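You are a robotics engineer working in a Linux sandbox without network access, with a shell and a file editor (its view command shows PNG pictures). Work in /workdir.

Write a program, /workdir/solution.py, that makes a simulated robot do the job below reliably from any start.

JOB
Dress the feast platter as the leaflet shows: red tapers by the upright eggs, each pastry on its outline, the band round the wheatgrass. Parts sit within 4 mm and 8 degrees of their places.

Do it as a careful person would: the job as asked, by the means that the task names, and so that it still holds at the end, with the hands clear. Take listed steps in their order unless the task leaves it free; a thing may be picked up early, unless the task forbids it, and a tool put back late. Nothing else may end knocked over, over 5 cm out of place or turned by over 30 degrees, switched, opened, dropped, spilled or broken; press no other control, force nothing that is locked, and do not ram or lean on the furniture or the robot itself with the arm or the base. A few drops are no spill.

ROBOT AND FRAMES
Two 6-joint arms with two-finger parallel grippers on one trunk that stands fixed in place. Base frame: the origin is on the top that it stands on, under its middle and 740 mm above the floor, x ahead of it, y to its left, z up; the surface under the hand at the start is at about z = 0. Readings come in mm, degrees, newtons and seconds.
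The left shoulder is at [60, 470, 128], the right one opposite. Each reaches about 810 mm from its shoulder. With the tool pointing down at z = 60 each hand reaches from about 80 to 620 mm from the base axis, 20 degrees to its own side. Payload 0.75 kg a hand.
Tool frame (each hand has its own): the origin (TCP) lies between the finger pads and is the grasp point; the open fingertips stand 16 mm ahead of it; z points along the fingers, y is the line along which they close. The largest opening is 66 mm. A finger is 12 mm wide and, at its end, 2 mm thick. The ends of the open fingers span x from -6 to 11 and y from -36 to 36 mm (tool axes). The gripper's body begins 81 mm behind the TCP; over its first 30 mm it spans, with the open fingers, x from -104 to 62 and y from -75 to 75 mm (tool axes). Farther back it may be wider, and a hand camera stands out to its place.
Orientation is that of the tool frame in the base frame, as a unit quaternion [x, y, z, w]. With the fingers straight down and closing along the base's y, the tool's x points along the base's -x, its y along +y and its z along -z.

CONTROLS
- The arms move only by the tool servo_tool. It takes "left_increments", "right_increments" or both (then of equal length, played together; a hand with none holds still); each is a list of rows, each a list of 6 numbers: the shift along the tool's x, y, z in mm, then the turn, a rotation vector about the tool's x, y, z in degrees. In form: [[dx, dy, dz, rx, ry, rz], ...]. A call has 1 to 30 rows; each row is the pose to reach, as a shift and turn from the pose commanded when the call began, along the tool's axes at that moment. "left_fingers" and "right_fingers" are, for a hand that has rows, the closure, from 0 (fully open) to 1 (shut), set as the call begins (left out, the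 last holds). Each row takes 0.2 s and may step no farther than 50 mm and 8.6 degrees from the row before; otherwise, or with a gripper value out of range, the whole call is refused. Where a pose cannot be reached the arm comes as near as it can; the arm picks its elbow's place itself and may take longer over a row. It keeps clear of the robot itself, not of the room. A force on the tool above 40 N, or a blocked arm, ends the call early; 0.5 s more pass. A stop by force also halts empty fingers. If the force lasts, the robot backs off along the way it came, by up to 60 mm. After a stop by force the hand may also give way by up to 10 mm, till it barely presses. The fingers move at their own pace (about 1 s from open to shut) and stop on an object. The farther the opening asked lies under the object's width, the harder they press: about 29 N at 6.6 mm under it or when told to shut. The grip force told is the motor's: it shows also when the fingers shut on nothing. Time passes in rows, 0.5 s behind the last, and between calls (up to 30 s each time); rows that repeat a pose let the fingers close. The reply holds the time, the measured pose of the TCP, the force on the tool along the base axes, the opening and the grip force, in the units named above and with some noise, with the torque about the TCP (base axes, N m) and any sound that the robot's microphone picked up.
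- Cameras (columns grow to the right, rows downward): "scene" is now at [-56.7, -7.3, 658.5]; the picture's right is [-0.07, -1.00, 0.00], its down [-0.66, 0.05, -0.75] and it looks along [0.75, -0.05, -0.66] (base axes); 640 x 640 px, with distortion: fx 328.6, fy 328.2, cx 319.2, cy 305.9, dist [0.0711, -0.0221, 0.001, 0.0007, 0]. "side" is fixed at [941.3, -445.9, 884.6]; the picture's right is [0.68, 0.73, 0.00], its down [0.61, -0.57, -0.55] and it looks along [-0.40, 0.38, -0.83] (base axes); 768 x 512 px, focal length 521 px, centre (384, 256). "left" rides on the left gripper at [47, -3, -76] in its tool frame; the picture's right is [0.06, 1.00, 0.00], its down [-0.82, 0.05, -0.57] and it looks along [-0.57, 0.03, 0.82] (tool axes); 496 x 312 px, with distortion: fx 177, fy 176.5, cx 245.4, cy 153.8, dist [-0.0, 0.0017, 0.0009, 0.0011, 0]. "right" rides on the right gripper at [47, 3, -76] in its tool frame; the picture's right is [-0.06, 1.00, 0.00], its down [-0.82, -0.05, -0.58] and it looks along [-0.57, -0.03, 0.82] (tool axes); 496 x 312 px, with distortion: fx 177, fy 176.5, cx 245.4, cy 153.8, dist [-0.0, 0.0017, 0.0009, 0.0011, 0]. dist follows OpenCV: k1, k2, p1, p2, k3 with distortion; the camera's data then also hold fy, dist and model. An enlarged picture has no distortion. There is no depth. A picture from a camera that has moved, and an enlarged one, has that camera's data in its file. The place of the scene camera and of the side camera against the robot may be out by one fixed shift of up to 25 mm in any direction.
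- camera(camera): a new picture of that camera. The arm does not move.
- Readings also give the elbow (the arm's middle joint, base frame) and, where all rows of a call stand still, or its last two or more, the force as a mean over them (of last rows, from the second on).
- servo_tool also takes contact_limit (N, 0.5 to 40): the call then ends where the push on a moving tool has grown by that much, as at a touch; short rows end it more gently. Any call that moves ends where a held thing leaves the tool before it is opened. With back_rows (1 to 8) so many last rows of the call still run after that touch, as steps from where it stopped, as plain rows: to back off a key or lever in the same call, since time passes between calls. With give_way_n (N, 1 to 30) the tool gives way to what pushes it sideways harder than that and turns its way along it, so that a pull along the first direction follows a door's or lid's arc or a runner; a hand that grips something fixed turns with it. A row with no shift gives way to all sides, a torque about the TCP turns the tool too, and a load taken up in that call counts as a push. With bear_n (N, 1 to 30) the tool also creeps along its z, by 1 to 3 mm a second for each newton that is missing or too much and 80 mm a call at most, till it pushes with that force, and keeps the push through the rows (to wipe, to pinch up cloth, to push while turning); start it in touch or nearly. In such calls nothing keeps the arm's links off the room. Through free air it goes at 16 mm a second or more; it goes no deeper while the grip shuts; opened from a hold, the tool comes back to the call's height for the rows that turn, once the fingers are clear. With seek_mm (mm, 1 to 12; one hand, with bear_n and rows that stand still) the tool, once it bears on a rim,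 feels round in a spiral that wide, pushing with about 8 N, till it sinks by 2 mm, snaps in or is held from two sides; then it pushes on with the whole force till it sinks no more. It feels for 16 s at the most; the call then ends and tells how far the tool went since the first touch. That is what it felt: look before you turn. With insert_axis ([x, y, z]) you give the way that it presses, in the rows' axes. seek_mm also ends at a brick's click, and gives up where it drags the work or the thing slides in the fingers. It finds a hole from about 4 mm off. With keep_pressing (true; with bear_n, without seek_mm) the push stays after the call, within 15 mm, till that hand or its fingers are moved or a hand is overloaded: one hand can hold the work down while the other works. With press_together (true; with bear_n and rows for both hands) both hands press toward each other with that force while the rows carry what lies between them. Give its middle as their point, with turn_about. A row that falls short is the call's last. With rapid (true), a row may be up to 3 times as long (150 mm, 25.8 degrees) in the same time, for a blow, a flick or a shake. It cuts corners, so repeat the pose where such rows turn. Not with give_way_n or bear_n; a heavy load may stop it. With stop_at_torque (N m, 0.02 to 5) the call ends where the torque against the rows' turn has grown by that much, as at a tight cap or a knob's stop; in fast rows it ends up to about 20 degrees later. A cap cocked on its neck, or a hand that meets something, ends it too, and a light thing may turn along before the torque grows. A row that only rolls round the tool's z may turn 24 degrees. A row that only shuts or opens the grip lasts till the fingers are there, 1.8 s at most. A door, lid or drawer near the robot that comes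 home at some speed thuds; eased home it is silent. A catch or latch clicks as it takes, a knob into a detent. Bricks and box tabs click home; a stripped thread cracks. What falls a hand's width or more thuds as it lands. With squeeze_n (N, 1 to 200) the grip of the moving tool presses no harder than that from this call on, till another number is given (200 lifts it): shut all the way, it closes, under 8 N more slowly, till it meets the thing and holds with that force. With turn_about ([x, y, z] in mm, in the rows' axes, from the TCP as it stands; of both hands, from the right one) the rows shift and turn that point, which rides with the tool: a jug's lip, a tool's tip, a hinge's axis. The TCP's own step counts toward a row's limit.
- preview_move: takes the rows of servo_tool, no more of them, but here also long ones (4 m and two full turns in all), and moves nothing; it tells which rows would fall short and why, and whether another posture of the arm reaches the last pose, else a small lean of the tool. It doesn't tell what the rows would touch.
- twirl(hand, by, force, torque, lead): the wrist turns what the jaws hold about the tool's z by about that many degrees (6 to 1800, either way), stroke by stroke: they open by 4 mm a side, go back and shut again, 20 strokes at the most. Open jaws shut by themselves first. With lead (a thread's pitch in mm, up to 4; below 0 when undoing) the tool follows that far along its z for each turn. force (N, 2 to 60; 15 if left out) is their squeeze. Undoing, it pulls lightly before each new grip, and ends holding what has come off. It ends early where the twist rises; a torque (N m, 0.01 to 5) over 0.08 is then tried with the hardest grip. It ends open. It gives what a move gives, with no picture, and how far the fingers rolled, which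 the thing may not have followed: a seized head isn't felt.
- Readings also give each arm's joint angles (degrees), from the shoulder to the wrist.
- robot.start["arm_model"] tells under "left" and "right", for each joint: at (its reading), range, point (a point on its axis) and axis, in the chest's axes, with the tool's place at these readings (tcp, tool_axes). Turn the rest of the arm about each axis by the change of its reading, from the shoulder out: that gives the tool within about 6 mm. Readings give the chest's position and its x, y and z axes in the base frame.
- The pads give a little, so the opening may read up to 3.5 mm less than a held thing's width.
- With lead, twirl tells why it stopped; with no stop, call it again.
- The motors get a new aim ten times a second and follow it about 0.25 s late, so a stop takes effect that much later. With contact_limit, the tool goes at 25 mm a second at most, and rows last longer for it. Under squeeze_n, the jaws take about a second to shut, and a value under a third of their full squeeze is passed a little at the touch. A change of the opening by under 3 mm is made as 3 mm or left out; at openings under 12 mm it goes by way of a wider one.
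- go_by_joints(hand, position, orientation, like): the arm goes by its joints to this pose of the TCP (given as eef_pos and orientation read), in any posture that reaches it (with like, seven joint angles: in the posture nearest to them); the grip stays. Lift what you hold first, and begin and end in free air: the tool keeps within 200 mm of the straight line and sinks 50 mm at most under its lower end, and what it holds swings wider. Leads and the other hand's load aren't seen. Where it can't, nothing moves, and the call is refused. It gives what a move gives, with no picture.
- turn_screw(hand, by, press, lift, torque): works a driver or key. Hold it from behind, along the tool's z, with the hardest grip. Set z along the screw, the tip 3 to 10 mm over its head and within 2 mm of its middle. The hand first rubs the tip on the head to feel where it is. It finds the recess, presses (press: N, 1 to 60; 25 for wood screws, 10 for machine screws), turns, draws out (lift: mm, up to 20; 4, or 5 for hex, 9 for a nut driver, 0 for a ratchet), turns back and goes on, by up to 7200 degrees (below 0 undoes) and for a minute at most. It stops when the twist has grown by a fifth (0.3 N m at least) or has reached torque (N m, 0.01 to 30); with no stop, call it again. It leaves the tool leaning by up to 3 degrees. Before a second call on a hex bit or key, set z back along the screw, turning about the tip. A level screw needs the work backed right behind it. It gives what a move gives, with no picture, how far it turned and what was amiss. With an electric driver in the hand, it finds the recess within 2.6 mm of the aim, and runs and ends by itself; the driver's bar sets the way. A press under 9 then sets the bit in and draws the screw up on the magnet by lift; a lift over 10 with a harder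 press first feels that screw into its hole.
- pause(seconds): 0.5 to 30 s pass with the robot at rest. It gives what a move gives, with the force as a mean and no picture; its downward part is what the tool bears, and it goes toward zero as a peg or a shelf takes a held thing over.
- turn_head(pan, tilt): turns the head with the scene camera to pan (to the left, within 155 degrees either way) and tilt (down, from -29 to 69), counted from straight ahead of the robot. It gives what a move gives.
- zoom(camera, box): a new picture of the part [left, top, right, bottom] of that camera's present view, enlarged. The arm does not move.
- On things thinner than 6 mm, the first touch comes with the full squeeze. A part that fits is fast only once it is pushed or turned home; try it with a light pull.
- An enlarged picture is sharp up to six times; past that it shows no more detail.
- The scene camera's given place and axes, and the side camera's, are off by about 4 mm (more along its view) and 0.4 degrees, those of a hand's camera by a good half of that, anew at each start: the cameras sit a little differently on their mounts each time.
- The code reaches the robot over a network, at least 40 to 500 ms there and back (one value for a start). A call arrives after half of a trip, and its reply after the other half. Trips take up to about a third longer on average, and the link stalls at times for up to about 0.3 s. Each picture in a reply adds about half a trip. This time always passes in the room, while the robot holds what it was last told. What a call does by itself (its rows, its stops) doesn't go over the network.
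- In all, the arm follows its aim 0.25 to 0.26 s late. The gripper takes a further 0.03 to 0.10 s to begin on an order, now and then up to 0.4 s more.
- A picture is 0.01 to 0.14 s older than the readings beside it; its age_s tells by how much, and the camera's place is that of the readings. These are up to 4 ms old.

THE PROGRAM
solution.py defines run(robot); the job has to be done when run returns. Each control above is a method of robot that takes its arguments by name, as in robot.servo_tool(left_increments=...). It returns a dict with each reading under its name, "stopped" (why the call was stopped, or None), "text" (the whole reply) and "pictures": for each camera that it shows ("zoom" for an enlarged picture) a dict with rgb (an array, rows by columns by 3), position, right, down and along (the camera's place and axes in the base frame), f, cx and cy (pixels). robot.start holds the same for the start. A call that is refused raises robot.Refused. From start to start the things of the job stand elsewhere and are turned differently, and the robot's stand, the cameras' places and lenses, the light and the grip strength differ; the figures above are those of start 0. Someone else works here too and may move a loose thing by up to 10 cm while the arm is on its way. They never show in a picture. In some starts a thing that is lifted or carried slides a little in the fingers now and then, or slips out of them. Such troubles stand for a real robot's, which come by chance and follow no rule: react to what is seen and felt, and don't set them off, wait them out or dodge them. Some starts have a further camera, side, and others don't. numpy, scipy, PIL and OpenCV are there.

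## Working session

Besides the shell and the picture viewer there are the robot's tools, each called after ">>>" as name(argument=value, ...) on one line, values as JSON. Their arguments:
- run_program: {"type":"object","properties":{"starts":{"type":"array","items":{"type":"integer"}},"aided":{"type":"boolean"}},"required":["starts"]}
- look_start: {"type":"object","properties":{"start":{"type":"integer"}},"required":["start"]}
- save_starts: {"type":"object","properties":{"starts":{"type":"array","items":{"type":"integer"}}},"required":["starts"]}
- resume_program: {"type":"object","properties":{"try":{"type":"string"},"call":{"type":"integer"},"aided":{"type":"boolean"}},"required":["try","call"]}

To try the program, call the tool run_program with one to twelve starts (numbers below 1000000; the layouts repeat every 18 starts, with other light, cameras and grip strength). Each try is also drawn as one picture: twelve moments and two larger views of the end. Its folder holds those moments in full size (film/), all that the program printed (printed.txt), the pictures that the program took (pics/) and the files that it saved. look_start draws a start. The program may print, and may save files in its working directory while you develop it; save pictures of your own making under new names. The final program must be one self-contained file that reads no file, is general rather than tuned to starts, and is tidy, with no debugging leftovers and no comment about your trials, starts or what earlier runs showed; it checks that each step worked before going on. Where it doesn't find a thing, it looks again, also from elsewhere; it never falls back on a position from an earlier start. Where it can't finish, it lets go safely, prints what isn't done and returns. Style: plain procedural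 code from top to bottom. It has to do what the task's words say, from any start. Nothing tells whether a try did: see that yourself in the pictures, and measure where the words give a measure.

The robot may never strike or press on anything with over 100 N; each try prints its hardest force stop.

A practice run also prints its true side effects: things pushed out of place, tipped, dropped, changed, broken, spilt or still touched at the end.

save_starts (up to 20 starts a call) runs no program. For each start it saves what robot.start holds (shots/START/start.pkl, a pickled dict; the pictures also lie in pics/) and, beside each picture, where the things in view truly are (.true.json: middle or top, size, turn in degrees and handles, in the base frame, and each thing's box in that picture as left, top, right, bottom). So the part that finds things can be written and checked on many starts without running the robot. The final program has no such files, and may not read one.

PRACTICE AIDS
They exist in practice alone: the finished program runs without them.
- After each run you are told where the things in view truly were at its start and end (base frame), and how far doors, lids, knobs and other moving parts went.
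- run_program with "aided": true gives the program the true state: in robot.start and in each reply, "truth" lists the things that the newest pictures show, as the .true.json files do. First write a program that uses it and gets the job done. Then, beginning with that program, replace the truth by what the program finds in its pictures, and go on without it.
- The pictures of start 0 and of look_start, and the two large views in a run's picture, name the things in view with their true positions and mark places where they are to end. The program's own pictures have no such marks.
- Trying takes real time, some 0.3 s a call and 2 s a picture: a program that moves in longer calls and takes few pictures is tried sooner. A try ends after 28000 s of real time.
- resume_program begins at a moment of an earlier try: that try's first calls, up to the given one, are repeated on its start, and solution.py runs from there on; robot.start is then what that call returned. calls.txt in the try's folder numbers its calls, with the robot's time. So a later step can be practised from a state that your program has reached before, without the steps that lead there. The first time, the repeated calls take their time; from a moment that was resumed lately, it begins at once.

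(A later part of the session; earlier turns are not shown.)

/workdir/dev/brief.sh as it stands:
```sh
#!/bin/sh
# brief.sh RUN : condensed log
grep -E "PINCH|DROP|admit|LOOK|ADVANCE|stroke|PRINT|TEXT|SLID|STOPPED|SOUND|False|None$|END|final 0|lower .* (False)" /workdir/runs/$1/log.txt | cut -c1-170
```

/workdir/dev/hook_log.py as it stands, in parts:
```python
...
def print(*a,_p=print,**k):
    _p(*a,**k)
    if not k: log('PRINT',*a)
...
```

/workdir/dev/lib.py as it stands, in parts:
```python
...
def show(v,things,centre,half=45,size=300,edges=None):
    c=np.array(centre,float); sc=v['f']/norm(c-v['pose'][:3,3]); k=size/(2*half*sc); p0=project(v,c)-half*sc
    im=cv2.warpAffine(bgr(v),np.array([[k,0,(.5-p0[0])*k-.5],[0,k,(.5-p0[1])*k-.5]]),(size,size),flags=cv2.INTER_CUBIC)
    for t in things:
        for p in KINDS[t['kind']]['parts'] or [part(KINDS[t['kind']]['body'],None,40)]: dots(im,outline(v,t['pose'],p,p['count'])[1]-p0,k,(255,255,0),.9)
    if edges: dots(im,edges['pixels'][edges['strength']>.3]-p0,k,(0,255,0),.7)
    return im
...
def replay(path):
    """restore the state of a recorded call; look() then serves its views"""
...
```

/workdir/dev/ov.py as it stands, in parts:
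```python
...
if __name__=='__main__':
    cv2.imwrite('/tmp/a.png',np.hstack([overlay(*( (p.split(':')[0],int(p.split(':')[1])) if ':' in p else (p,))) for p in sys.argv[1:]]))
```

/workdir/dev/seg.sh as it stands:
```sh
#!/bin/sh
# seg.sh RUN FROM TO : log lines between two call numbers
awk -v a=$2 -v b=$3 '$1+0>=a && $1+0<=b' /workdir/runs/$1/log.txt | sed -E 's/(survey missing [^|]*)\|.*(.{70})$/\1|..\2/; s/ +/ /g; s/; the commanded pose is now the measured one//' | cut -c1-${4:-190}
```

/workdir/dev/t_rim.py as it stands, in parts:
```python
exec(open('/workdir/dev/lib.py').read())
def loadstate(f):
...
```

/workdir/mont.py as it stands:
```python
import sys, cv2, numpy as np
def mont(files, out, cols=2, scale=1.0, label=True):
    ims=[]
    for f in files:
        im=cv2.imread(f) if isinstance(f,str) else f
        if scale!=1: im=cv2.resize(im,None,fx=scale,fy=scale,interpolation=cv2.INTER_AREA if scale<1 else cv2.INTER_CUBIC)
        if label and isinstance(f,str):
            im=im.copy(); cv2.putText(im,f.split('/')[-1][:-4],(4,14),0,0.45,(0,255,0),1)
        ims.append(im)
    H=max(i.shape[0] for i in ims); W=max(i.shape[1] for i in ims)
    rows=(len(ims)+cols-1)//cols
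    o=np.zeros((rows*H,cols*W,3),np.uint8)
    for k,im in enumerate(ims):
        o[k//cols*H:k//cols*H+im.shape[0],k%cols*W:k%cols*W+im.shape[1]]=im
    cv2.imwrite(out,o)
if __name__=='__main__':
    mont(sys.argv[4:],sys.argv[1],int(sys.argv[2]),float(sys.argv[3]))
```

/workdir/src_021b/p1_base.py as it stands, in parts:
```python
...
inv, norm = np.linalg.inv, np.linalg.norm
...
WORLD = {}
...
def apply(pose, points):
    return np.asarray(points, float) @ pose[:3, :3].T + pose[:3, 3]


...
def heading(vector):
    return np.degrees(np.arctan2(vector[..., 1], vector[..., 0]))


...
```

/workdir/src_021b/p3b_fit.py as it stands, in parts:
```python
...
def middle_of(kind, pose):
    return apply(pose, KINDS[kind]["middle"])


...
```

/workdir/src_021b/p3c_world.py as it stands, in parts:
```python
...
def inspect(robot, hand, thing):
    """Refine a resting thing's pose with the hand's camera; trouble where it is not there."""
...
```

```bash
cd /workdir && for s in 10 28 46 31 33; do echo "=== $s"; grep -n -E "twist|TWIST|Trouble|take|DROP|dressed|Not done" runs/021_start$s/log.txt | cut -c1-190 | head -40; done
```

```text
=== 10
55: 148/ 66  310s PRINT Trouble: turning the platter was stopped: stopped in row 5 (left hand): the held thing left the tool; the commanded pose is now the measured one
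155: 331/139  645s  TWIST -50 [ 8.5  1.  -0. ] G [ 0.5 -0.8 -0.3] [-8.8 -7.  18.8] shekerbura [696.8 209.    6.7] yaw 159 tilt 22 axis 103 lean 40 open 66
166: 350/146  686s PRINT Trouble: no way was found to move the shekerbura
171: 362/154  698s PRINT Trouble: no way was found to move the shekerbura
175: 372/162  705s PRINT Trouble: no way was found to move the shekerbura
178: 382/170  711s PRINT Trouble: the shekerbura is not as it seemed
183: 402/188  717s PRINT Trouble: no way was found to move the upturned shekerbura
187: 412/196  780s PRINT Trouble: no way was found to move the upturned shekerbura
191: 422/204  786s PRINT Trouble: no way was found to move the upturned shekerbura
194: 432/212  791s PRINT Trouble: the upturned shekerbura is not as it seemed
245: 545/247  989s PRINT Trouble: the platter did not turn
285: 654/299 1208s PRINT Not done: one pot is not in its place; one red taper is not in its place; one red taper is not in its place; one red taper is not in its place; one yellow taper is n
=== 28
48: 138/ 64  262s PRINT Trouble: turning the platter was stopped: stopped in row 8 (left hand): the held thing left the tool; the commanded pose is now the measured one
207: 421/156  711s PRINT Trouble: the platter did not turn
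238: 483/185  806s PRINT Trouble: turning the platter was stopped: stopped in row 6 (left hand): the held thing left the tool; the commanded pose is now the measured one
249: 514/195  854s PRINT Trouble: turning the platter was stopped: stopped in row 7 (left hand): the held thing left the tool; the commanded pose is now the measured one
260: 541/207  896s PRINT Trouble: turning the platter was stopped: stopped in row 7 (left hand): the held thing left the tool; the commanded pose is now the measured one
268: 558/216  926s  TWIST 50 [ 0.3 -1.1 -0. ] G [-0.5 -0.9  0.2] [-8.8  7.  16.3] shekerbura [681.2 209.1   5. ] yaw 161 tilt 23 axis 40 lean 41 open 66
320: 674/261 1082s PRINT Trouble: turning the platter was stopped: stopped in row 8 (left hand): the held thing left the tool; the commanded pose is now the measured one
331: 701/271 1126s PRINT Trouble: turning the platter was stopped: stopped in row 8 (left hand): the held thing left the tool; the commanded pose is now the measured one
342: 727/281 1168s PRINT Trouble: turning the platter was stopped: stopped in row 6 (left hand): the held thing left the tool; the commanded pose is now the measured one
366: 776/288 1253s PRINT Trouble: turning the platter was stopped: stopped in row 7 (left hand): the held thing left the tool; the commanded pose is now the measured one
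397: 845/308 1352s PRINT Trouble: turning the platter was stopped: stopped in row 9 (left hand): the held thing left the tool; the commanded pose is now the measured one
421: 896/324 1424s PRINT Trouble: turning the platter was stopped: stopped in row 7 (left hand): the held thing left the tool; the commanded pose is now the measured one
433: 931/342 1472s PRINT Not done: one pot is not in its place; one red taper is not in its place; one red taper is not in its place; one red taper is not in its place; one yellow taper is n
=== 46
151: 319/131  659s PRINT Trouble: turning the platter was stopped: stopped in row 9 (left hand): the held thing left the tool; the commanded pose is now the measured one
181: 377/158  761s PRINT Trouble: turning the platter was stopped: stopped in row 7 (left hand): the held thing left the tool; the commanded pose is now the measured one
213: 449/181  884s PRINT Trouble: turning the platter was stopped: stopped in row 9 (left hand): the held thing left the tool; the commanded pose is now the measured one
225: 479/191  938s PRINT Trouble: a move was stopped: stopped in row 4 (left hand): the held thing left the tool; the commanded pose is now the measured one
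256: 543/222 1063s PRINT Trouble: turning the platter was stopped: stopped in row 8 (left hand): the held thing left the tool; the commanded pose is now the measured one
267: 571/234 1115s PRINT Trouble: turning the platter was stopped: stopped in row 8 (left hand): the held thing left the tool; the commanded pose is now the measured one
278: 600/244 1175s PRINT Trouble: turning the platter was stopped: stopped in row 8 (left hand): the held thing left the tool; the commanded pose is now the measured one
288: 625/249 1225s PRINT Trouble: turning the platter was stopped: stopped in row 9 (left hand): the held thing left the tool; the commanded pose is now the measured one
306: 666/263 1301s PRINT Trouble: turning the platter was stopped: stopped in row 7 (left hand): the held thing left the tool; the commanded pose is now the measured one
316: 691/273 1349s PRINT Trouble: turning the platter was stopped: stopped in row 7 (left hand): the held thing left the tool; the commanded pose is now the measured one
347: 771/297 1477s PRINT Trouble: turning the platter was stopped: stopped in row 7 (left hand): the held thing left the tool; the commanded pose is now the measured one
357: 801/310 1530s PRINT Trouble: turning the platter was stopped: stopped in row 7 (left hand): the held thing left the tool; the commanded pose is now the measured one
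369: 842/330 1596s PRINT Not done: one pot is not in its place; one red taper is not in its place; one red taper is not in its place; one red taper is not in its place; one yellow taper is n
=== 31
46: 128/ 56  258s PRINT Trouble: turning the platter was stopped: stopped in row 5 (left hand): the held thing left the tool; the commanded pose is now the measured one
64: 168/ 71  346s PRINT Trouble: turning the platter was stopped: stopped in row 7 (left hand): the held thing left the tool; the commanded pose is now the measured one
70: 184/ 80  372s PRINT Trouble: the shekerbura is not as it seemed
125: 293/128  552s PRINT Trouble: turning the platter was stopped: stopped in row 6 (left hand): the held thing left the tool; the commanded pose is now the measured one
131: 310/137  582s PRINT Trouble: the shekerbura is not as it seemed
180: 400/173  719s PRINT Trouble: turning the platter was stopped: stopped in row 5 (left hand): the held thing left the tool; the commanded pose is now the measured one
197: 441/187  803s PRINT Trouble: turning the platter was stopped: stopped in row 5 (left hand): the held thing left the tool; the commanded pose is now the measured one
227: 503/213  897s PRINT Trouble: turning the platter was stopped: stopped in row 5 (left hand): the held thing left the tool; the commanded pose is now the measured one
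238: 529/223  944s PRINT Trouble: turning the platter was stopped: stopped in row 5 (left hand): the held thing left the tool; the commanded pose is now the measured one
249: 559/233  997s PRINT Trouble: turning the platter was stopped: stopped in row 6 (left hand): the held thing left the tool; the commanded pose is now the measured one
260: 586/243 1044s PRINT Trouble: turning the platter was stopped: stopped in row 5 (left hand): the held thing left the tool; the commanded pose is now the measured one
271: 614/253 1092s PRINT Trouble: turning the platter was stopped: stopped in row 6 (left hand): the held thing left the tool; the commanded pose is now the measured one
282: 639/263 1138s PRINT Trouble: turning the platter was stopped: stopped in row 5 (left hand): the held thing left the tool; the commanded pose is now the measured one
292: 660/266 1185s PRINT Trouble: turning the platter was stopped: stopped in row 6 (left hand): the held thing left the tool; the commanded pose is now the measured one
302: 690/276 1236s PRINT Trouble: turning the platter was stopped: stopped in row 10 (left hand): the held thing left the tool; the commanded pose is now the measured one
312: 720/286 1286s PRINT Trouble: turning the platter was stopped: stopped in row 7 (left hand): the held thing left the tool; the commanded pose is now the measured one
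338: 781/310 1377s PRINT Not done: one pot is not in its place; one red taper is not in its place; one red taper is not in its place; one red taper is not in its place; one yellow taper is n
=== 33
16:  73/ 40  140s PRINT Trouble: a move was stopped: stopped in row 6 (left hand): the held thing left the tool; the commanded pose is now the measured one
22:  89/ 50  160s PRINT Trouble: the shekerbura is not as it seemed
97: 229/ 95  430s PRINT Trouble: turning the platter was stopped: stopped in row 6 (left hand): the held thing left the tool; the commanded pose is now the measured one
302: 616/238 1120s PRINT Trouble: turning the platter was stopped: stopped in row 7 (left hand): the held thing left the tool; the commanded pose is now the measured one
504:1015/392 1768s  TWIST 50 [ 7.1  2.3 -0. ] G [-0.9 -0.5 -0.1] [-0.1  1.7 19.7] shekerbura [661.4 329.7  -0.2] yaw 176 tilt 1 axis 26 lean 30 open 66
573:1141/424 2000s PRINT Trouble: the platter did not turn
677:1344/497 2374s  TWIST 30 [ 1.1 -1.1  0. ] G [ 0.9  0.5 -0.1] [-0.1  1.7 20.3] shekerbura [591.4  17.6   5.1] yaw 30 tilt 0 axis 60 lean 45 open 66
779:1546/569 2782s PRINT Trouble: a move was stopped: stopped in row 6 (left hand): the held thing left the tool; the commanded pose is now the measured one
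991:1955/747 3409s  TWIST 30 [-15.2  -1.4  -0. ] G [ 0.5  0.9 -0.1] [-8.8  7.  20.8] shekerbura [612.3 -70.2   4.8] yaw -24 tilt 1 axis 36 lean 57 open 66
1002:1984/760 3466s PRINT Trouble: no way was found to move the shekerbura
1037:2054/775 3597s PRINT Not done: one pot is not in its place; one red taper is not in its place; one red taper is not in its place; one red taper is not in its place; one yellow taper is 
```

```bash
cd /workdir && sh dev/seg.sh 021_start10 300 440 220; echo; sh dev/seg.sh 021_start28 540 640 220
```

```text
 302/125 592s survey missing {} | she 7.7/5 she 2.4/1
 302/125 592s ADVANCE ('shekerbura',) doubt 0.3
 302/125 592s plan shekerbura [569.7 60.6 5.2] ('lean 26 25 open 55 55 final 1', [[1.5, 1.3], [0.3, 0.3]])
 304/126 602s inspect change [-0.1 6.8 1.4 2.7 1.3 0.1] 
 304/126 602s plan shekerbura [563.8 64. 6.6] ('lean 23 25 open 55 55 final 1', [[0.8, 1.3], [0.3, 0.3]])
 306/126 605s settle [ 0.4 -0.4 0.4] n 0 F [ 1.7 -1. 2.5]
 307/126 606s settle [ 0.5 -0.1 -0.2] n 0 F [ 2.2 -1.6 3.7]
 308/126 610s fingers {'left': (0.0, 34.6, 4.0)}
 311/128 612s held l0.67/1.0 s0.09/0.1 gap 34.6 moved [ 0.1 0.5 -0.1] [ 0.1 -0.4 1.3] 
 311/128 612s plan shekerbura [565.2 63.5 48.3] ('lean 23 25 open None 49 final 1', [[0.0, 5.4], [0.0, 0.0]])
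 311/128 612s route 1 rows top 59
 315/131 614s held l0.67/1.0 s0.17/0.1 gap 34.6 moved [0. 0.3 0.1] [-0.2 -0.4 0.2] 
 317/131 619s settle [ 0.4 0.3 -0.7] n 1 F [-11. 10. -1.5]
 318/132 619s held l0.68/1.0 gap 34.6 moved [-0. 0. 0.] [0. 0. 0.] 
 318/132 619s lower 9 True [ 0.4 0.3 -0.7] 0.2 deg
 319/132 620s settle [ 0.3 -0.6 0.5] n 0 F [ 2.7 -2.8 3.8]
 320/133 620s held l0.70/1.0 gap 34.6 moved [0. 0. 0.] [ 0. -0. 0.] 
 320/133 620s lower 1.5 True [ 0.3 -0.6 0.5] 0.3 deg
 321/133 623s fingers {'left': (49.0, 49.3, 0.1)}
 328/138 631s survey missing {} | she 0.6/0 she 2.4/1
 328/138 631s ADVANCE ('shekerbura',) doubt 0.6
 328/138 631s plan shekerbura [690.5 207.6 11.4] None
 330/139 641s inspect change [-6.2 -4.9 -1.6 -3.2 3.2 9.5] 
 330/139 641s plan shekerbura [696.8 209. 6.7] None
 331/139 645s TWIST -50 [ 8.5 1. -0. ] G [ 0.5 -0.8 -0.3] [-8.8 -7. 18.8] shekerbura [696.8 209. 6.7] yaw 159 tilt 22 axis 103 lean 40 open 66
 332/139 646s settle [ 0.7 0.3 -0.9] n 0 F [ 1.4 -1. 3.8]
 336/139 651s settle [ 0.1 -0.6 -0.1] n 3 F [11.2 -5.6 0.8]
 337/139 658s fingers {'left': (0.0, 35.8, 3.9)}
 339/139 665s fingers {'left': (66.0, 65.9, 0.1)}
 348/145 673s admit shekerbura [678.3 179.8 10. ] yaw -12 tilt 32 a 0.68
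 348/145 673s survey missing {} | she 0.6/0 she 2.4/1
 348/145 673s ADVANCE ('shekerbura',) doubt 0.9
 348/145 673s plan shekerbura [678.3 179.8 10. ] None
 350/146 686s inspect change [ -1. 5. 0.9 -7.7 0.7 -165.4] 
 350/146 686s plan shekerbura [678.6 184.9 10.7] None
 350/146 686s PRINT Trouble: no way was found to move the shekerbura
 351/146 691s fingers {'left': (66.0, 65.9, 0.0)}
 362/154 698s survey missing {} | she 0.6/0 she 2.4/1
 362/154 698s ADVANCE ('shekerbura',) doubt 1.9
 362/154 698s plan shekerbura [676.5 184.6 10.6] None
 362/154 698s PRINT Trouble: no way was found to move the shekerbura
 372/162 705s survey missing {} | she 0.6/0 she 2.4/1
 372/162 705s ADVANCE ('shekerbura',) doubt 2.9
 372/162 705s plan shekerbura [676.5 184.6 10.6] None
 372/162 705s PRINT Trouble: no way was found to move the shekerbura
 382/170 711s survey missing {} | she 0.6/0 she 2.4/1
 382/170 711s ADVANCE ('shekerbura',) doubt 3.9
 382/170 711s PRINT Trouble: the shekerbura is not as it seemed
 402/188 717s admit upturned shekerbura [682.5 184.5 2.5] yaw 8 tilt 18 a 0.66
 402/188 717s survey missing {} | she 0.6/0 she 2.4/1
 402/188 717s ADVANCE ('shekerbura',) doubt 4.9
 402/188 717s plan upturned shekerbura [682.5 184.5 2.5] None
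 402/188 717s PRINT Trouble: no way was found to move the upturned shekerbura
 412/196 780s survey missing {} | she 0.6/0 she 2.4/1
 412/196 780s ADVANCE ('shekerbura',) doubt 5.9
 412/196 780s plan upturned shekerbura [682.5 184.5 2.5] None
 412/196 780s PRINT Trouble: no way was found to move the upturned shekerbura
 422/204 786s survey missing {} | she 0.6/0 she 2.4/1
 422/204 786s ADVANCE ('shekerbura',) doubt 6.9
 422/204 786s plan upturned shekerbura [682.5 184.5 2.5] None
 422/204 786s PRINT Trouble: no way was found to move the upturned shekerbura
 432/212 791s survey missing {} | she 0.6/0 she 2.4/1
 432/212 791s ADVANCE ('shekerbura',) doubt 7.9
 432/212 791s PRINT Trouble: the upturned shekerbura is not as it seemed

 541/207 896s platter moved [-11.9 -11.3 -6.9]
 541/207 896s PRINT Trouble: turning the platter was stopped: stopped in row 7 (left hand): the held thing left the tool
 542/207 899s fingers {'left': (26.1, 26.0, 0.1)}
 545/207 906s fingers {'right': (25.6, 25.5, 0.1)}
 555/215 913s survey missing {} | she 0.7/1 she 41.0/10
 555/215 913s ADVANCE ('shekerbura',) doubt 4.9
 555/215 913s plan shekerbura [677.3 207.6 7.7] None
 557/216 922s inspect change [-4. -2.7 -1.2 -0.4 -0.1 -0.7] 
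 557/216 922s plan shekerbura [681.2 209.1 5. ] None
 558/216 926s TWIST 50 [ 0.3 -1.1 -0. ] G [-0.5 -0.9 0.2] [-8.8 7. 16.3] shekerbura [681.2 209.1 5. ] yaw 161 tilt 23 axis 40 lean 41 open 66
 562/216 929s settle [-0.7 0.2 -1.7] n 3 F [-6.1 1.3 -1.1]
 564/216 932s settle [-0.5 -0.8 1.2] n 1 F [ 3.2 -1.3 2.3]
 565/216 939s fingers {'left': (0.0, 38.7, 4.0)}
 567/216 946s fingers {'left': (66.0, 65.8, 0.0)}
 578/224 954s admit shekerbura [679.2 229. -0. ] yaw -145 tilt 1 a 0.82
 578/224 954s survey missing {} | she 0.7/1 she 41.0/10
 578/224 954s ADVANCE ('shekerbura',) doubt 5.2
 578/224 954s plan shekerbura [679.2 229. -0. ] ('lean 41 41 open 55 55 final 0', [[3.9, 2.6, 0.4, 1.4], [3.7, 3.7, 1.0, 1.0]])
 580/225 965s inspect change [-0.9 -0.3 -0.1 0.4 -0.2 -0.6] 
 580/225 965s plan shekerbura [679.8 229.8 -0.2] ('lean 41 41 open 55 55 final 0', [[3.9, 2.6, 0.4, 1.4], [3.7, 3.7, 1.0, 1.0]])
 583/225 970s settle [ 0.1 -0.6 0.5] n 1 F [ 5. -1.1 2.2]
 589/225 976s settle [ 0.6 -0.5 2.3] n 5 F [ 8.7 -1.5 0.7]
 590/225 980s fingers {'left': (0.0, 36.1, 3.5)}
 593/227 981s held SLID l0.48/1.0 s0.42/0.2 l0.74/1.0 l0.74/1.0 s0.50/0.3 gap 36.1 moved [-0.1 -1.6 1.1] [-0.3 -1. -0.8] 
 593/227 981s plan shekerbura [679.5 227.6 32. ] ('lean 41 39 open None 55 final 0', [[0.0, 2.2, 0.4, 2.3], [0.0, 0.0, 0.3, 0.3]])
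 593/227 981s route 28 rows top 81
 597/230 989s held l0.69/1.0 s0.68/1.0 gap 36.1 moved [ 0. -0.8 -0.3] [-0.8 0.1 -0.2] 
 600/230 993s settle [-0.2 -0.6 0.6] n 2 F [-5. 1.7 -0.8]
 601/231 993s held l0.72/1.0 gap 36.1 moved [0. 0. 0.] [-0. 0. -0.] 
 601/231 993s lower 9 True [-0.2 -0.6 0.6] 0.9 deg
 604/231 996s settle [ 0.8 -0.8 1. ] n 2 F [-5.5 2.1 -0.5]
 605/232 996s held l0.72/1.0 gap 36.1 moved [-0. -0. -0.] [-0. -0. -0.] 
 605/232 996s lower 1.5 True [ 0.8 -0.8 1. ] 0.5 deg
 606/232 998s fingers {'left': (55.0, 55.1, 0.1)}
 618/241 1007s survey missing {} | she 0.7/1 she 41.0/10
 618/241 1007s ADVANCE ('shekerbura',) doubt 5.5
 618/241 1007s plan shekerbura [301.6 306.3 0.2] ('lean 20 21 open 55 55 final 1', [[1.4, 2.4], [0.3, 0.3]])
 620/242 1013s inspect change [-0.5 0.8 0.5 -0.3 1.2 0.1] 
 620/242 1013s plan shekerbura [300.9 305.6 0.7] ('lean 20 21 open 55 55 final 1', [[0.9, 2.4], [0.3, 0.3]])
 623/242 1017s settle [-0.5 1.3 -1.6] n 1 F [-3.7 3.4 -1.6]
 625/242 1019s settle [-0.8 -0.1 -1.1] n 1 F [-4.1 3.5 -0.6]
 626/242 1023s fingers {'left': (0.0, 34.3, 2.6)}
 629/244 1024s held l0.82/1.0 s0.40/0.2 gap 34.3 moved [-0.1 0.4 -0.1] [-0.5 0.2 0.8] 
 629/244 1024s plan shekerbura [300.9 305.7 36.9] ('lean 20 20 open None 55 final 1', [[0.0, 5.5], [0.0, 0.0]])
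 629/244 1024s route 20 rows top 88
 633/247 1030s held l0.85/1.0 s0.09/0.1 gap 34.3 moved [0.1 0.2 0.2] [-0.3 0.1 0.3] 
 638/247 1036s settle [ 0.4 0.4 -0.6] n 4 F [ 10.3 -11.3 -0.3]
 639/248 1036s held l0.86/1.0 gap 34.3 moved [-0. 0. 0.] [-0. -0. -0.] 
 639/248 1036s lower 9 True [ 0.4 0.4 -0.6] 0.3 deg
```

```bash
cd /workdir && cat dev/lib.py; cat dev/t_far.py | head -60; ls runs/021_start10 | head -80 | tr '\n' ' '
```

```text
import sys,pickle,time,glob,json,os; sys.path[:0]=['/workdir/dev','/workdir']
import numpy as np
SRC=''.join(open(f).read() for f in sorted(glob.glob('/workdir/src/p*.py')))
exec(compile(SRC,'SRC','exec'))
open('/tmp/SRC.py','w').write(SRC)
from base import unpack
from mont import mont
np.set_printoptions(precision=1,suppress=True,linewidth=190)
class R: pass
DATA={0:'006_start0',1:'006_start1',**{s:'009_start%d'%s for s in (3,5,6,7,8,9,11,13,15,17)}}
def view_of(v):
    v=dict(v); v['image']=cv2.imdecode(v['png'],1).astype(np.float32)*v['gain']
    if 'arms' not in v: v['arms']=[FINGER_FACES@inv(v['tool']@np.diag([1,k,1,1])@shift(y=33)) for k in (1,-1)] if 'tool' in v else []
    return v
def refloor(views=()):
    for k,v in dict(mirages=[],abandoned=[],doubt=0,home=WORLD['platter']).items(): WORLD.setdefault(k,v)
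    if WORLD.get('boards'): WORLD.setdefault('edge',min(b[0,3] for b in WORLD['boards'])+230)
    D=shift(z=FLOOR-WORLD['platter'][2,3])
    if D[2,3]==0: return
    WORLD['platter']=D@WORLD['platter']; WORLD['scene']=D@WORLD['scene']
    for h in HANDS: ARM[h]['base']=D@ARM[h]['base']
    for t in WORLD.get('things',[]):
        if on_platter(t['pose']): t['pose']=D@t['pose']
    for v in list(views)+[t['view'] for t in WORLD.get('things',[]) if 'view' in t]:
        v['pose']=D@v['pose']; v['arms']=[p@inv(D) for p in v['arms']]
        if 'tool' in v: v['tool']=D@v['tool']
def load(s):
    d=pickle.load(open('/workdir/runs/%s/data.pkl'%DATA[s],'rb'))
    for k,st in (('ARM',ARM),('WORLD',WORLD),('LENS',LENS)): st.clear(); st.update(d[k])
    d['scene']=[view_of(v) for v in d['scene']]; d['hand']=[(n,c,view_of(v)) for n,c,v in d['hand']]
    refloor(d['scene']+[x[2] for x in d['hand']])
    return d
def bgr(v,k=1): 
    im=np.uint8(np.clip(np.nan_to_num(v['image'] if isinstance(v,dict) else v),0,255))[...,::-1].copy()
    return im if k==1 else cv2.resize(im,None,fx=k,fy=k,interpolation=cv2.INTER_CUBIC)
def dots(im,px,k=1,col=(0,255,0),r=1):
    for p in np.asarray(px).reshape(-1,2):
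        if np.all(np.abs(p)<5000): cv2.circle(im,tuple(np.int32((p*k-.5)*16)),int(r*16),col,-1,cv2.LINE_AA,4)
    return im
def show(v,things,centre,half=45,size=300,edges=None):
    c=np.array(centre,float); sc=v['f']/norm(c-v['pose'][:3,3]); k=size/(2*half*sc); p0=project(v,c)-half*sc
    im=cv2.warpAffine(bgr(v),np.array([[k,0,(.5-p0[0])*k-.5],[0,k,(.5-p0[1])*k-.5]]),(size,size),flags=cv2.INTER_CUBIC)
    for t in things:
        for p in KINDS[t['kind']]['parts'] or [part(KINDS[t['kind']]['body'],None,40)]: dots(im,outline(v,t['pose'],p,p['count'])[1]-p0,k,(255,255,0),.9)
    if edges: dots(im,edges['pixels'][edges['strength']>.3]-p0,k,(0,255,0),.7)
    return im
def inview(v,c,m=20):
    p=project(v,np.array(c,float)); return np.all(p>m) and np.all(p<np.array(v['image'].shape[1::-1])-m) and apply(inv(v['pose']),c)[2]>30
def log(*a): pass
def furnish(d):
    global look
    keep=look; seq=iter([d['scene'][4],d['scene'][2],d['scene'][3]]*3); look=lambda *a,**k: next(seq)
    WORLD.update(fixed=[],things=[]); find_furniture(None); look=keep
    for h in HANDS: ARM[h]['held']=None
NAME={'wheatgrass pot':'pot','red band':'band','feast egg':'egg','saffron pakhlava':'pakhlava','red taper':'red taper','yellow taper':'yellow taper'}
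def replay(path):
    """restore the state of a recorded call; look() then serves its views"""
    global look
    r=pickle.load(open(path,'rb')); d=pickle.loads(r['state'])
    ARM.clear(); ARM.update(d['ARM']); WORLD.clear(); WORLD.update(d['WORLD'])
    for t in WORLD['things']:
        if 'view' in t: t['view']=view_of(t['view'])
    for h in HANDS:
        if ARM[h]['held'] is not None: ARM[h]['held']=WORLD['things'][ARM[h]['held']]
    r['args']=[WORLD['things'][a[1]] if isinstance(a,tuple) else a for a in d['args']]; r['off']=d['off']
    r['views']=[view_of(v) for v in r['views']]; refloor(r['views'])
    def look(robot,camera,points=None):
        c=[v for v in r['views'] if v['camera']==camera]
        if points is None or len(c)==1: return c[0]
        m=np.mean(points,0); return min(c,key=lambda v:norm(project(v,m)-np.array(v['image'].shape[1::-1])/2))
    return r
def truth_of(r,thing):
    c=[t for t in r['truth'] or [] if NAME.get(t['name'])==thing['kind']]; m=middle_of(thing['kind'],thing['pose'])
    return min(c,key=lambda t:norm(np.array(t['centre'])+r['off']-m)) if c else None
def table_edge(): return WORLD['edge']
__name__='x'; exec(open('/workdir/dev/t_plan.py').read())
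for s in range(18):
    setup(s); refloor(); out_=[]
    for kind in PASTRIES:
        T=[t for t in WORLD['things'] if t['kind']==kind]
        while T:
            E=[ease('left',kind,t['pose'],obstacles(t)) for t in T]; k=int(np.argmin(E)); t=T.pop(k)
            P=t['pose']; out=heading(P[:3,3]-SHOULDER['left']); d=norm((P[:3,3]-SHOULDER['left'])[:2])
            if E[k]>3.5 or d>660:
                b=apply(inv(WORLD['boards'][0]),P[:3,3])
                print(s,kind[:3],P[:3,3],'d%.0f rel %.0f tilt %.0f ease %.1f'%(d,wrap(heading(P[:3,0])-out),angle_between(P[:3,2],[0,0,1]),E[k]),'board',b[:2],'edge %.0f'%table_edge(),flush=True)
            forget(t)
calls.txt film film.png log.txt moves.pkl pics printed.txt rec0010_find_platter.pkl rec0010_survey.pkl rec0035_find_platter.pkl rec0036_find_platter.pkl rec0036_survey.pkl rec0061_find_platter.pkl rec0062_find_platter.pkl rec0062_survey.pkl rec0066_inspect.pkl rec0074_has_slid.pkl rec0077_find_platter.pkl rec0078_has_slid.pkl rec0085_has_slid.pkl rec0087_has_slid.pkl rec0091_find_platter.pkl rec0091_survey.pkl rec0095_find_platter.pkl rec0103_find_platter.pkl rec0106_find_platter.pkl rec0113_find_platter.pkl rec0116_find_platter.pkl rec0125_find_platter.pkl rec0131_find_platter.pkl rec0131_survey.pkl rec0139_find_platter.pkl rec0147_find_platter.pkl rec0157_find_platter.pkl rec0157_survey.pkl rec0165_find_platter.pkl rec0173_find_platter.pkl rec0176_find_platter.pkl rec0185_find_platter.pkl rec0191_find_platter.pkl rec0191_survey.pkl rec0197_inspect.pkl rec0207_has_slid.pkl rec0210_find_platter.pkl rec0211_has_slid.pkl rec0214_has_slid.pkl rec0219_has_slid.pkl rec0226_find_platter.pkl rec0226_survey.pkl rec0232_inspect.pkl rec0238_has_slid.pkl rec0242_find_platter.pkl rec0243_has_slid.pkl rec0249_has_slid.pkl rec0254_has_slid.pkl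 rec0259_find_platter.pkl rec0259_survey.pkl rec0264_find_platter.pkl rec0271_find_platter.pkl rec0276_find_platter.pkl rec0284_find_platter.pkl rec0287_find_platter.pkl rec0294_find_platter.pkl rec0300_find_platter.pkl rec0300_survey.pkl rec0303_inspect.pkl rec0309_has_slid.pkl rec0312_find_platter.pkl rec0313_has_slid.pkl rec0317_has_slid.pkl rec0319_has_slid.pkl rec0326_find_platter.pkl rec0326_survey.pkl rec0329_inspect.pkl rec0345_find_platter.pkl rec0345_survey.pkl rec0349_inspect.pkl rec0357_find_platter.pkl rec0357_survey.pkl rec0367_find_platter.pkl 
```

```bash
cd /workdir && cat > /tmp/a.py <<'E'
exec(open('/workdir/dev/lib.py').read())
ims=[]
for f in ('021_start10/rec0329_inspect','021_start10/rec0349_inspect','021_start28/rec0556_inspect','021_start28/rec0579_inspect'):
    r=replay('runs/%s.pkl'%f); h,t=r['args']
    v=r['views'][0]
    try: inspect(None,h,t)
    except Trouble as e: print(e)
    c=middle_of(t['kind'],t['pose']); print(f,t['pose'][:3,3],heading(t['pose'][:3,0]),t['pose'][:3,2],apply(inv(WORLD['boards'][0]),t['pose'][:3,3]),heading(WORLD['boards'][0][:3,0]))
    ims.append(np.vstack([show(v,[t],c,60,400),show(t['view'],[t],c,70,400)]))
cv2.imwrite('/tmp/a.png',np.hstack(ims))
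E
ls runs/021_start28 | grep inspect | tr '\n' ' '; python3 /tmp/a.py
```

```text
rec0066_inspect.pkl rec0186_inspect.pkl rec0215_inspect.pkl rec0241_inspect.pkl rec0440_inspect.pkl rec0556_inspect.pkl rec0579_inspect.pkl rec0619_inspect.pkl 021_start10/rec0329_inspect [696.8 209.    6.7] 158.60321436455982 [ 0.4 -0.1  0.9] [161.2 -74.    6.7] 3.0490380709709193
021_start10/rec0349_inspect [678.6 184.9  10.7] -174.62946270315956 [0.6 0.  0.8] [145.9 -95.4  10.7] 2.348641969064047
021_start28/rec0556_inspect [681.2 209.1   5. ] 161.07056104005716 [ 0.4 -0.1  0.9] [162.6 -73.8   5. ] 2.9169373172883932
021_start28/rec0579_inspect [679.8 229.8  -0.2] -146.0711002621382 [0. 0. 1.] [166.7 -52.1  -0.2] 2.4680337712633453
```

View /tmp/a.png

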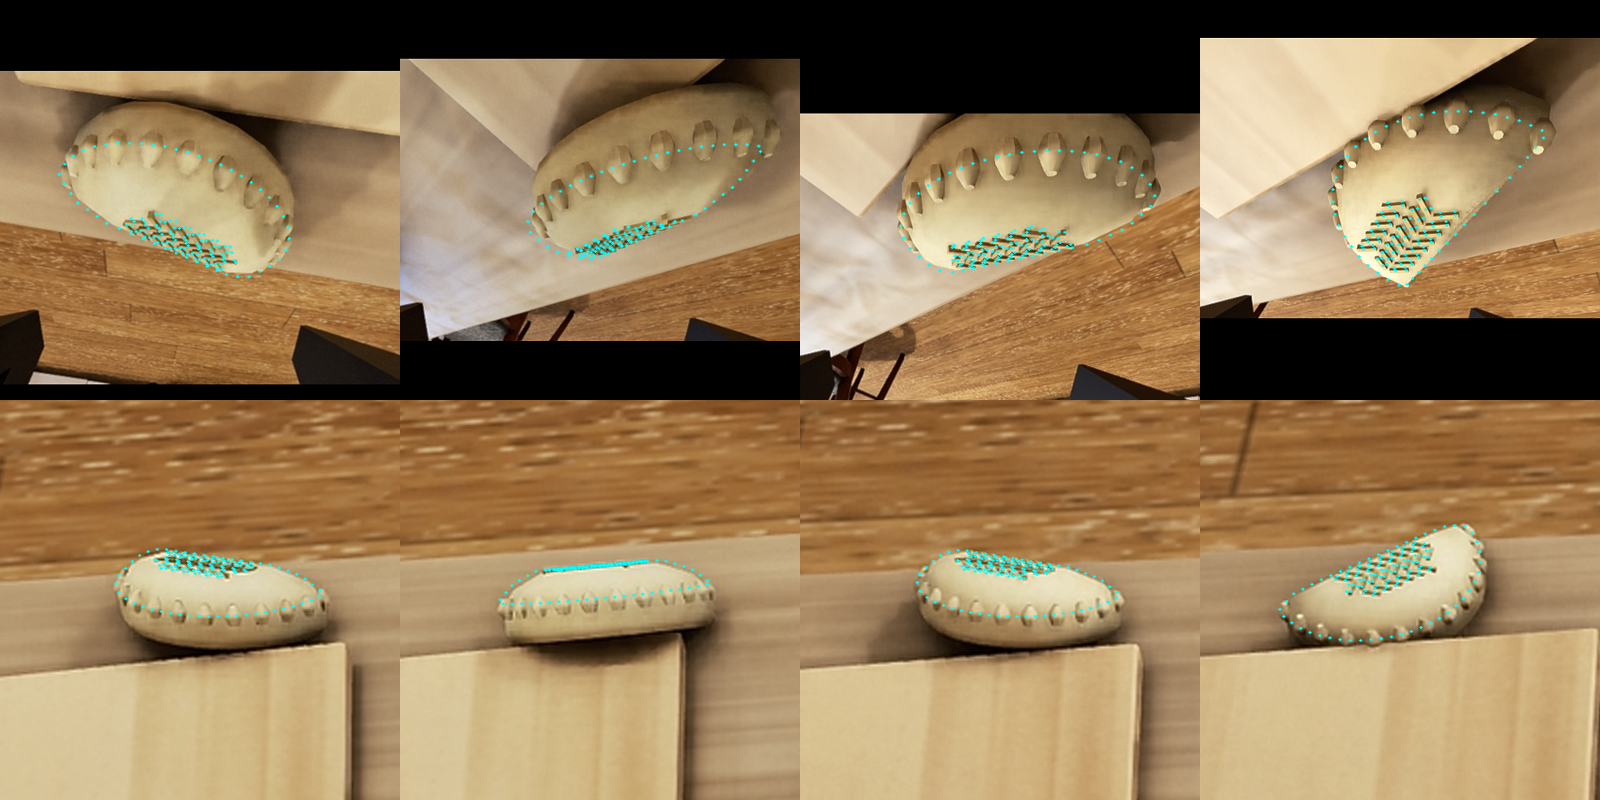

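```bash
cd /workdir && sh dev/brief.sh 021_start7 | head -50; sh dev/seg.sh 021_start7 60 130 200; cat dev/hook_drop.py
```

```text
  63/ 37  124s ADVANCE ('pot',) doubt 0.0
  70/ 38  143s STOPPED stopped in row 9 (right hand): the held thing left the tool; the commanded pose is now the measured one
  70/ 38  143s PRINT Trouble: a move was stopped: stopped in row 9 (right hand): the held thing left the tool; the commanded pose is now the measured one
  73/ 38  149s STOPPED stopped in row 8 (right hand): the held thing left the tool; the commanded pose is now the measured one
  73/ 38  149s SOUND ['heard: thud, thud']
  73/ 38  149s PRINT Trouble: the pot slipped out
  94/ 56  155s ADVANCE ('pot',) doubt 1.0
  94/ 56  155s PRINT Trouble: the pot was not found
 114/ 74  183s ADVANCE ('pot',) doubt 2.0
 114/ 74  183s LOOK AROUND pot
 138/ 82  273s PRINT Trouble: the pot was not found
 158/100  275s ADVANCE ('pot',) doubt 3.0
 158/100  275s LOOK AROUND pot
 166/103  319s  admit pot [ 590.9 -226.7   40.6] yaw -51 tilt 93 a 0.29
 169/104  329s PRINT Trouble: the pot is not as it seemed
 191/122  339s ADVANCE ('pot',) doubt 4.0
 191/122  339s LOOK AROUND pot
 215/130  430s PRINT Trouble: the pot was not found
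 235/148  432s ADVANCE ('pot',) doubt 5.0
 235/148  432s LOOK AROUND pot
 259/156  524s PRINT Trouble: the pot was not found
 279/174  526s ADVANCE ('pot',) doubt 6.0
 279/174  526s LOOK AROUND pot
 303/182  616s PRINT Trouble: the pot was not found
 323/200  618s ADVANCE ('pot',) doubt 7.0
 323/200  618s LOOK AROUND pot
 347/208  709s PRINT Trouble: the pot was not found
 367/226  711s ADVANCE ('pot',) doubt 8.0
 367/226  711s LOOK AROUND pot
 391/234  804s PRINT Trouble: the pot was not found
 400/241  806s ADVANCE ('band',) doubt 0.0
 434/259  858s ADVANCE ('band',) doubt 0.3
 445/262  889s   held SLID  r0.26/0.9 s0.00/0.0 r0.66/0.9 r0.66/0.9 s0.00/0.0 gap 55.8 moved [ 0.7  0.1 -4.7] [ 0.4 -6.5  0.6]  err [ 0.4 -0.5 -1.4] tilt 0/1
 474/277  920s ADVANCE ('band',) doubt 0.6
 477/278  938s PRINT Trouble: the band is not as it seemed
 500/296  951s  admit band [ 351.6 -575.    28.1] yaw -140 tilt 84 a 0.30
 500/296  951s ADVANCE ('band',) doubt 1.6
 503/297  997s PRINT Trouble: the band is not as it seemed
 526/315 1009s  admit band [463.1   7.3  33.1] yaw 177 tilt 85 a 0.52
 526/315 1009s ADVANCE ('band',) doubt 2.6
 535/316 1072s PRINT Trouble: the fingers missed the band
 553/328 1086s  admit band [486.5   1.8   6.7] yaw -5 tilt 3 a 0.37
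 559/334 1086s ADVANCE ('band',) doubt 3.6
 605/360 1171s ADVANCE ('band',) doubt 3.9
 618/363 1226s   held SLID  r0.19/0.9 s0.00/0.0 r0.35/0.9 r0.35/0.9 s0.00/0.0 gap 55.1 moved [-1.   0.8 -1.4] [ 1.  -4.6 -2.1]  err [ 6.6  1.1 -4.5] tilt 3/0
 622/366 1229s   held SLID  r0.31/0.9 s0.51/0.1 r0.60/1.0 r0.38/0.9 s0.76/0.1 gap 55.1 moved [ 3.1 -0.5 -6.9] [ 1.7  0.2 -2.3]  err [ 0.3 -0.1 -0.9] tilt 3/4
 649/386 1250s ADVANCE ('band',) doubt 4.2
 665/389 1307s   held SLID  r0.26/0.9 s0.00/0.0 r0.62/0.9 r0.62/0.9 s0.00/0.0 gap 55.4 moved [ 0.3  0.1 -3.3] [ 0.4 -5.3  0.3]  err [ 0.1  0.  -1.2] tilt 2/0
 699/412 1335s ADVANCE ('band',) doubt 4.5
 710/415 1387s   held SLID  r0.31/0.9 s0.00/0.0 r0.63/0.8 r0.64/0.9 s0.00/0.0 gap 55.1 moved [ 0.1  0.2 -3.7] [ 0.3 -7.3  0.6]  err [ 0.7  0.2 -1.6] tilt 1/0
 61/ 35 124s calibrated right [-0.2 -0. -0.3 0.9 -0.9 1. ]
 63/ 37 124s survey missing {} | 
 63/ 37 124s ADVANCE ('pot',) doubt 0.0
 63/ 37 124s plan pot [ 456.6 -370.5 10.2] ('lean 30 30 open 66 66 final 1', [[1.8, 1.8], [0.0, 0.0]])
 65/ 38 130s inspect change [-0.5 0.3 -0. -0.4 -0.3 2.2] err [0.7 0.1 0.2] tilt 1/0
 65/ 38 130s plan pot [ 456.2 -370.2 10.2] ('lean 30 30 open 66 66 final 1', [[1.4, 1.8], [0.0, 0.0]])
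 67/ 38 135s settle [ 0.9 -0.5 0. ] n 0 F [1.9 0.8 3.2]
 68/ 38 137s settle [-0.5 -0.3 -1.2] n 0 F [-4.1 -0.5 1.7]
 69/ 38 140s fingers {'right': (0.0, 56.1, 8.5)}
 70/ 38 143s STOPPED stopped in row 9 (right hand): the held thing left the tool
 70/ 38 143s PRINT Trouble: a move was stopped: stopped in row 9 (right hand): the held thing left the tool
 72/ 38 145s fingers {'right': (0.0, 46.2, 9.0)}
 72/ 38 145s plan pot [ 456.2 -370.2 10.2] ('lean 30 30 open None 66 final 1', [[0.0, 0.9], [0.0, 0.0]])
 72/ 38 145s route 7 rows top 120
 73/ 38 149s STOPPED stopped in row 8 (right hand): the held thing left the tool
 73/ 38 149s SOUND ['heard: thud, thud']
 73/ 38 149s PRINT Trouble: the pot slipped out
 74/ 38 151s fingers {'right': (27.3, 27.5, 0.0)}
 94/ 56 155s survey missing {'pot': 1} | 
 94/ 56 155s ADVANCE ('pot',) doubt 1.0
 94/ 56 155s PRINT Trouble: the pot was not found
 114/ 74 183s survey missing {'pot': 1} | 
 114/ 74 183s ADVANCE ('pot',) doubt 2.0
 114/ 74 183s LOOK AROUND pot

_D=dict(quota={},rng=None,p=0)
_drive=drive
def drive(robot,paths,free=True,**k):
    h=list(paths)[0]; t=ARM[h]['held']; P=paths[h]
    if t is not None and len(paths)==1 and len(P)>7 and _D['quota'].get(t['kind'][-5:],0)>0 and _D['rng'].random()<_D['p']:
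        _D['quota'][t['kind'][-5:]]-=1; n=int(_D['rng'].integers(2,len(P)))
        st=_drive(robot,{h:P[:n]},free,**k)
        if st: return st
        log('DROP',t['kind'],(tool(h)@t['in_hand'])[:3,3],'row',n,len(P))
        fingers(robot,{h:min(66,ARM[h]['gap']+8)},rows=4); fingers(robot,{h:0},rows=6)
        ARM[h]['sent']=ARM[h]['sent']
        return 'the held thing left the tool'
    return _drive(robot,paths,free,**k)
_take_stock=take_stock
def take_stock(robot):
    _take_stock(robot); L=_layout(robot); skip,quota,p=_MODES.get(L,((),{},0))
    WORLD['abandoned']=[STEPS[k] for k in skip]; _D.update(quota=dict(quota),p=p,rng=np.random.default_rng(int(abs(robot.start['pictures']['scene']['position'][0])*100)))
    log('LAYOUT',L,skip,quota)
```

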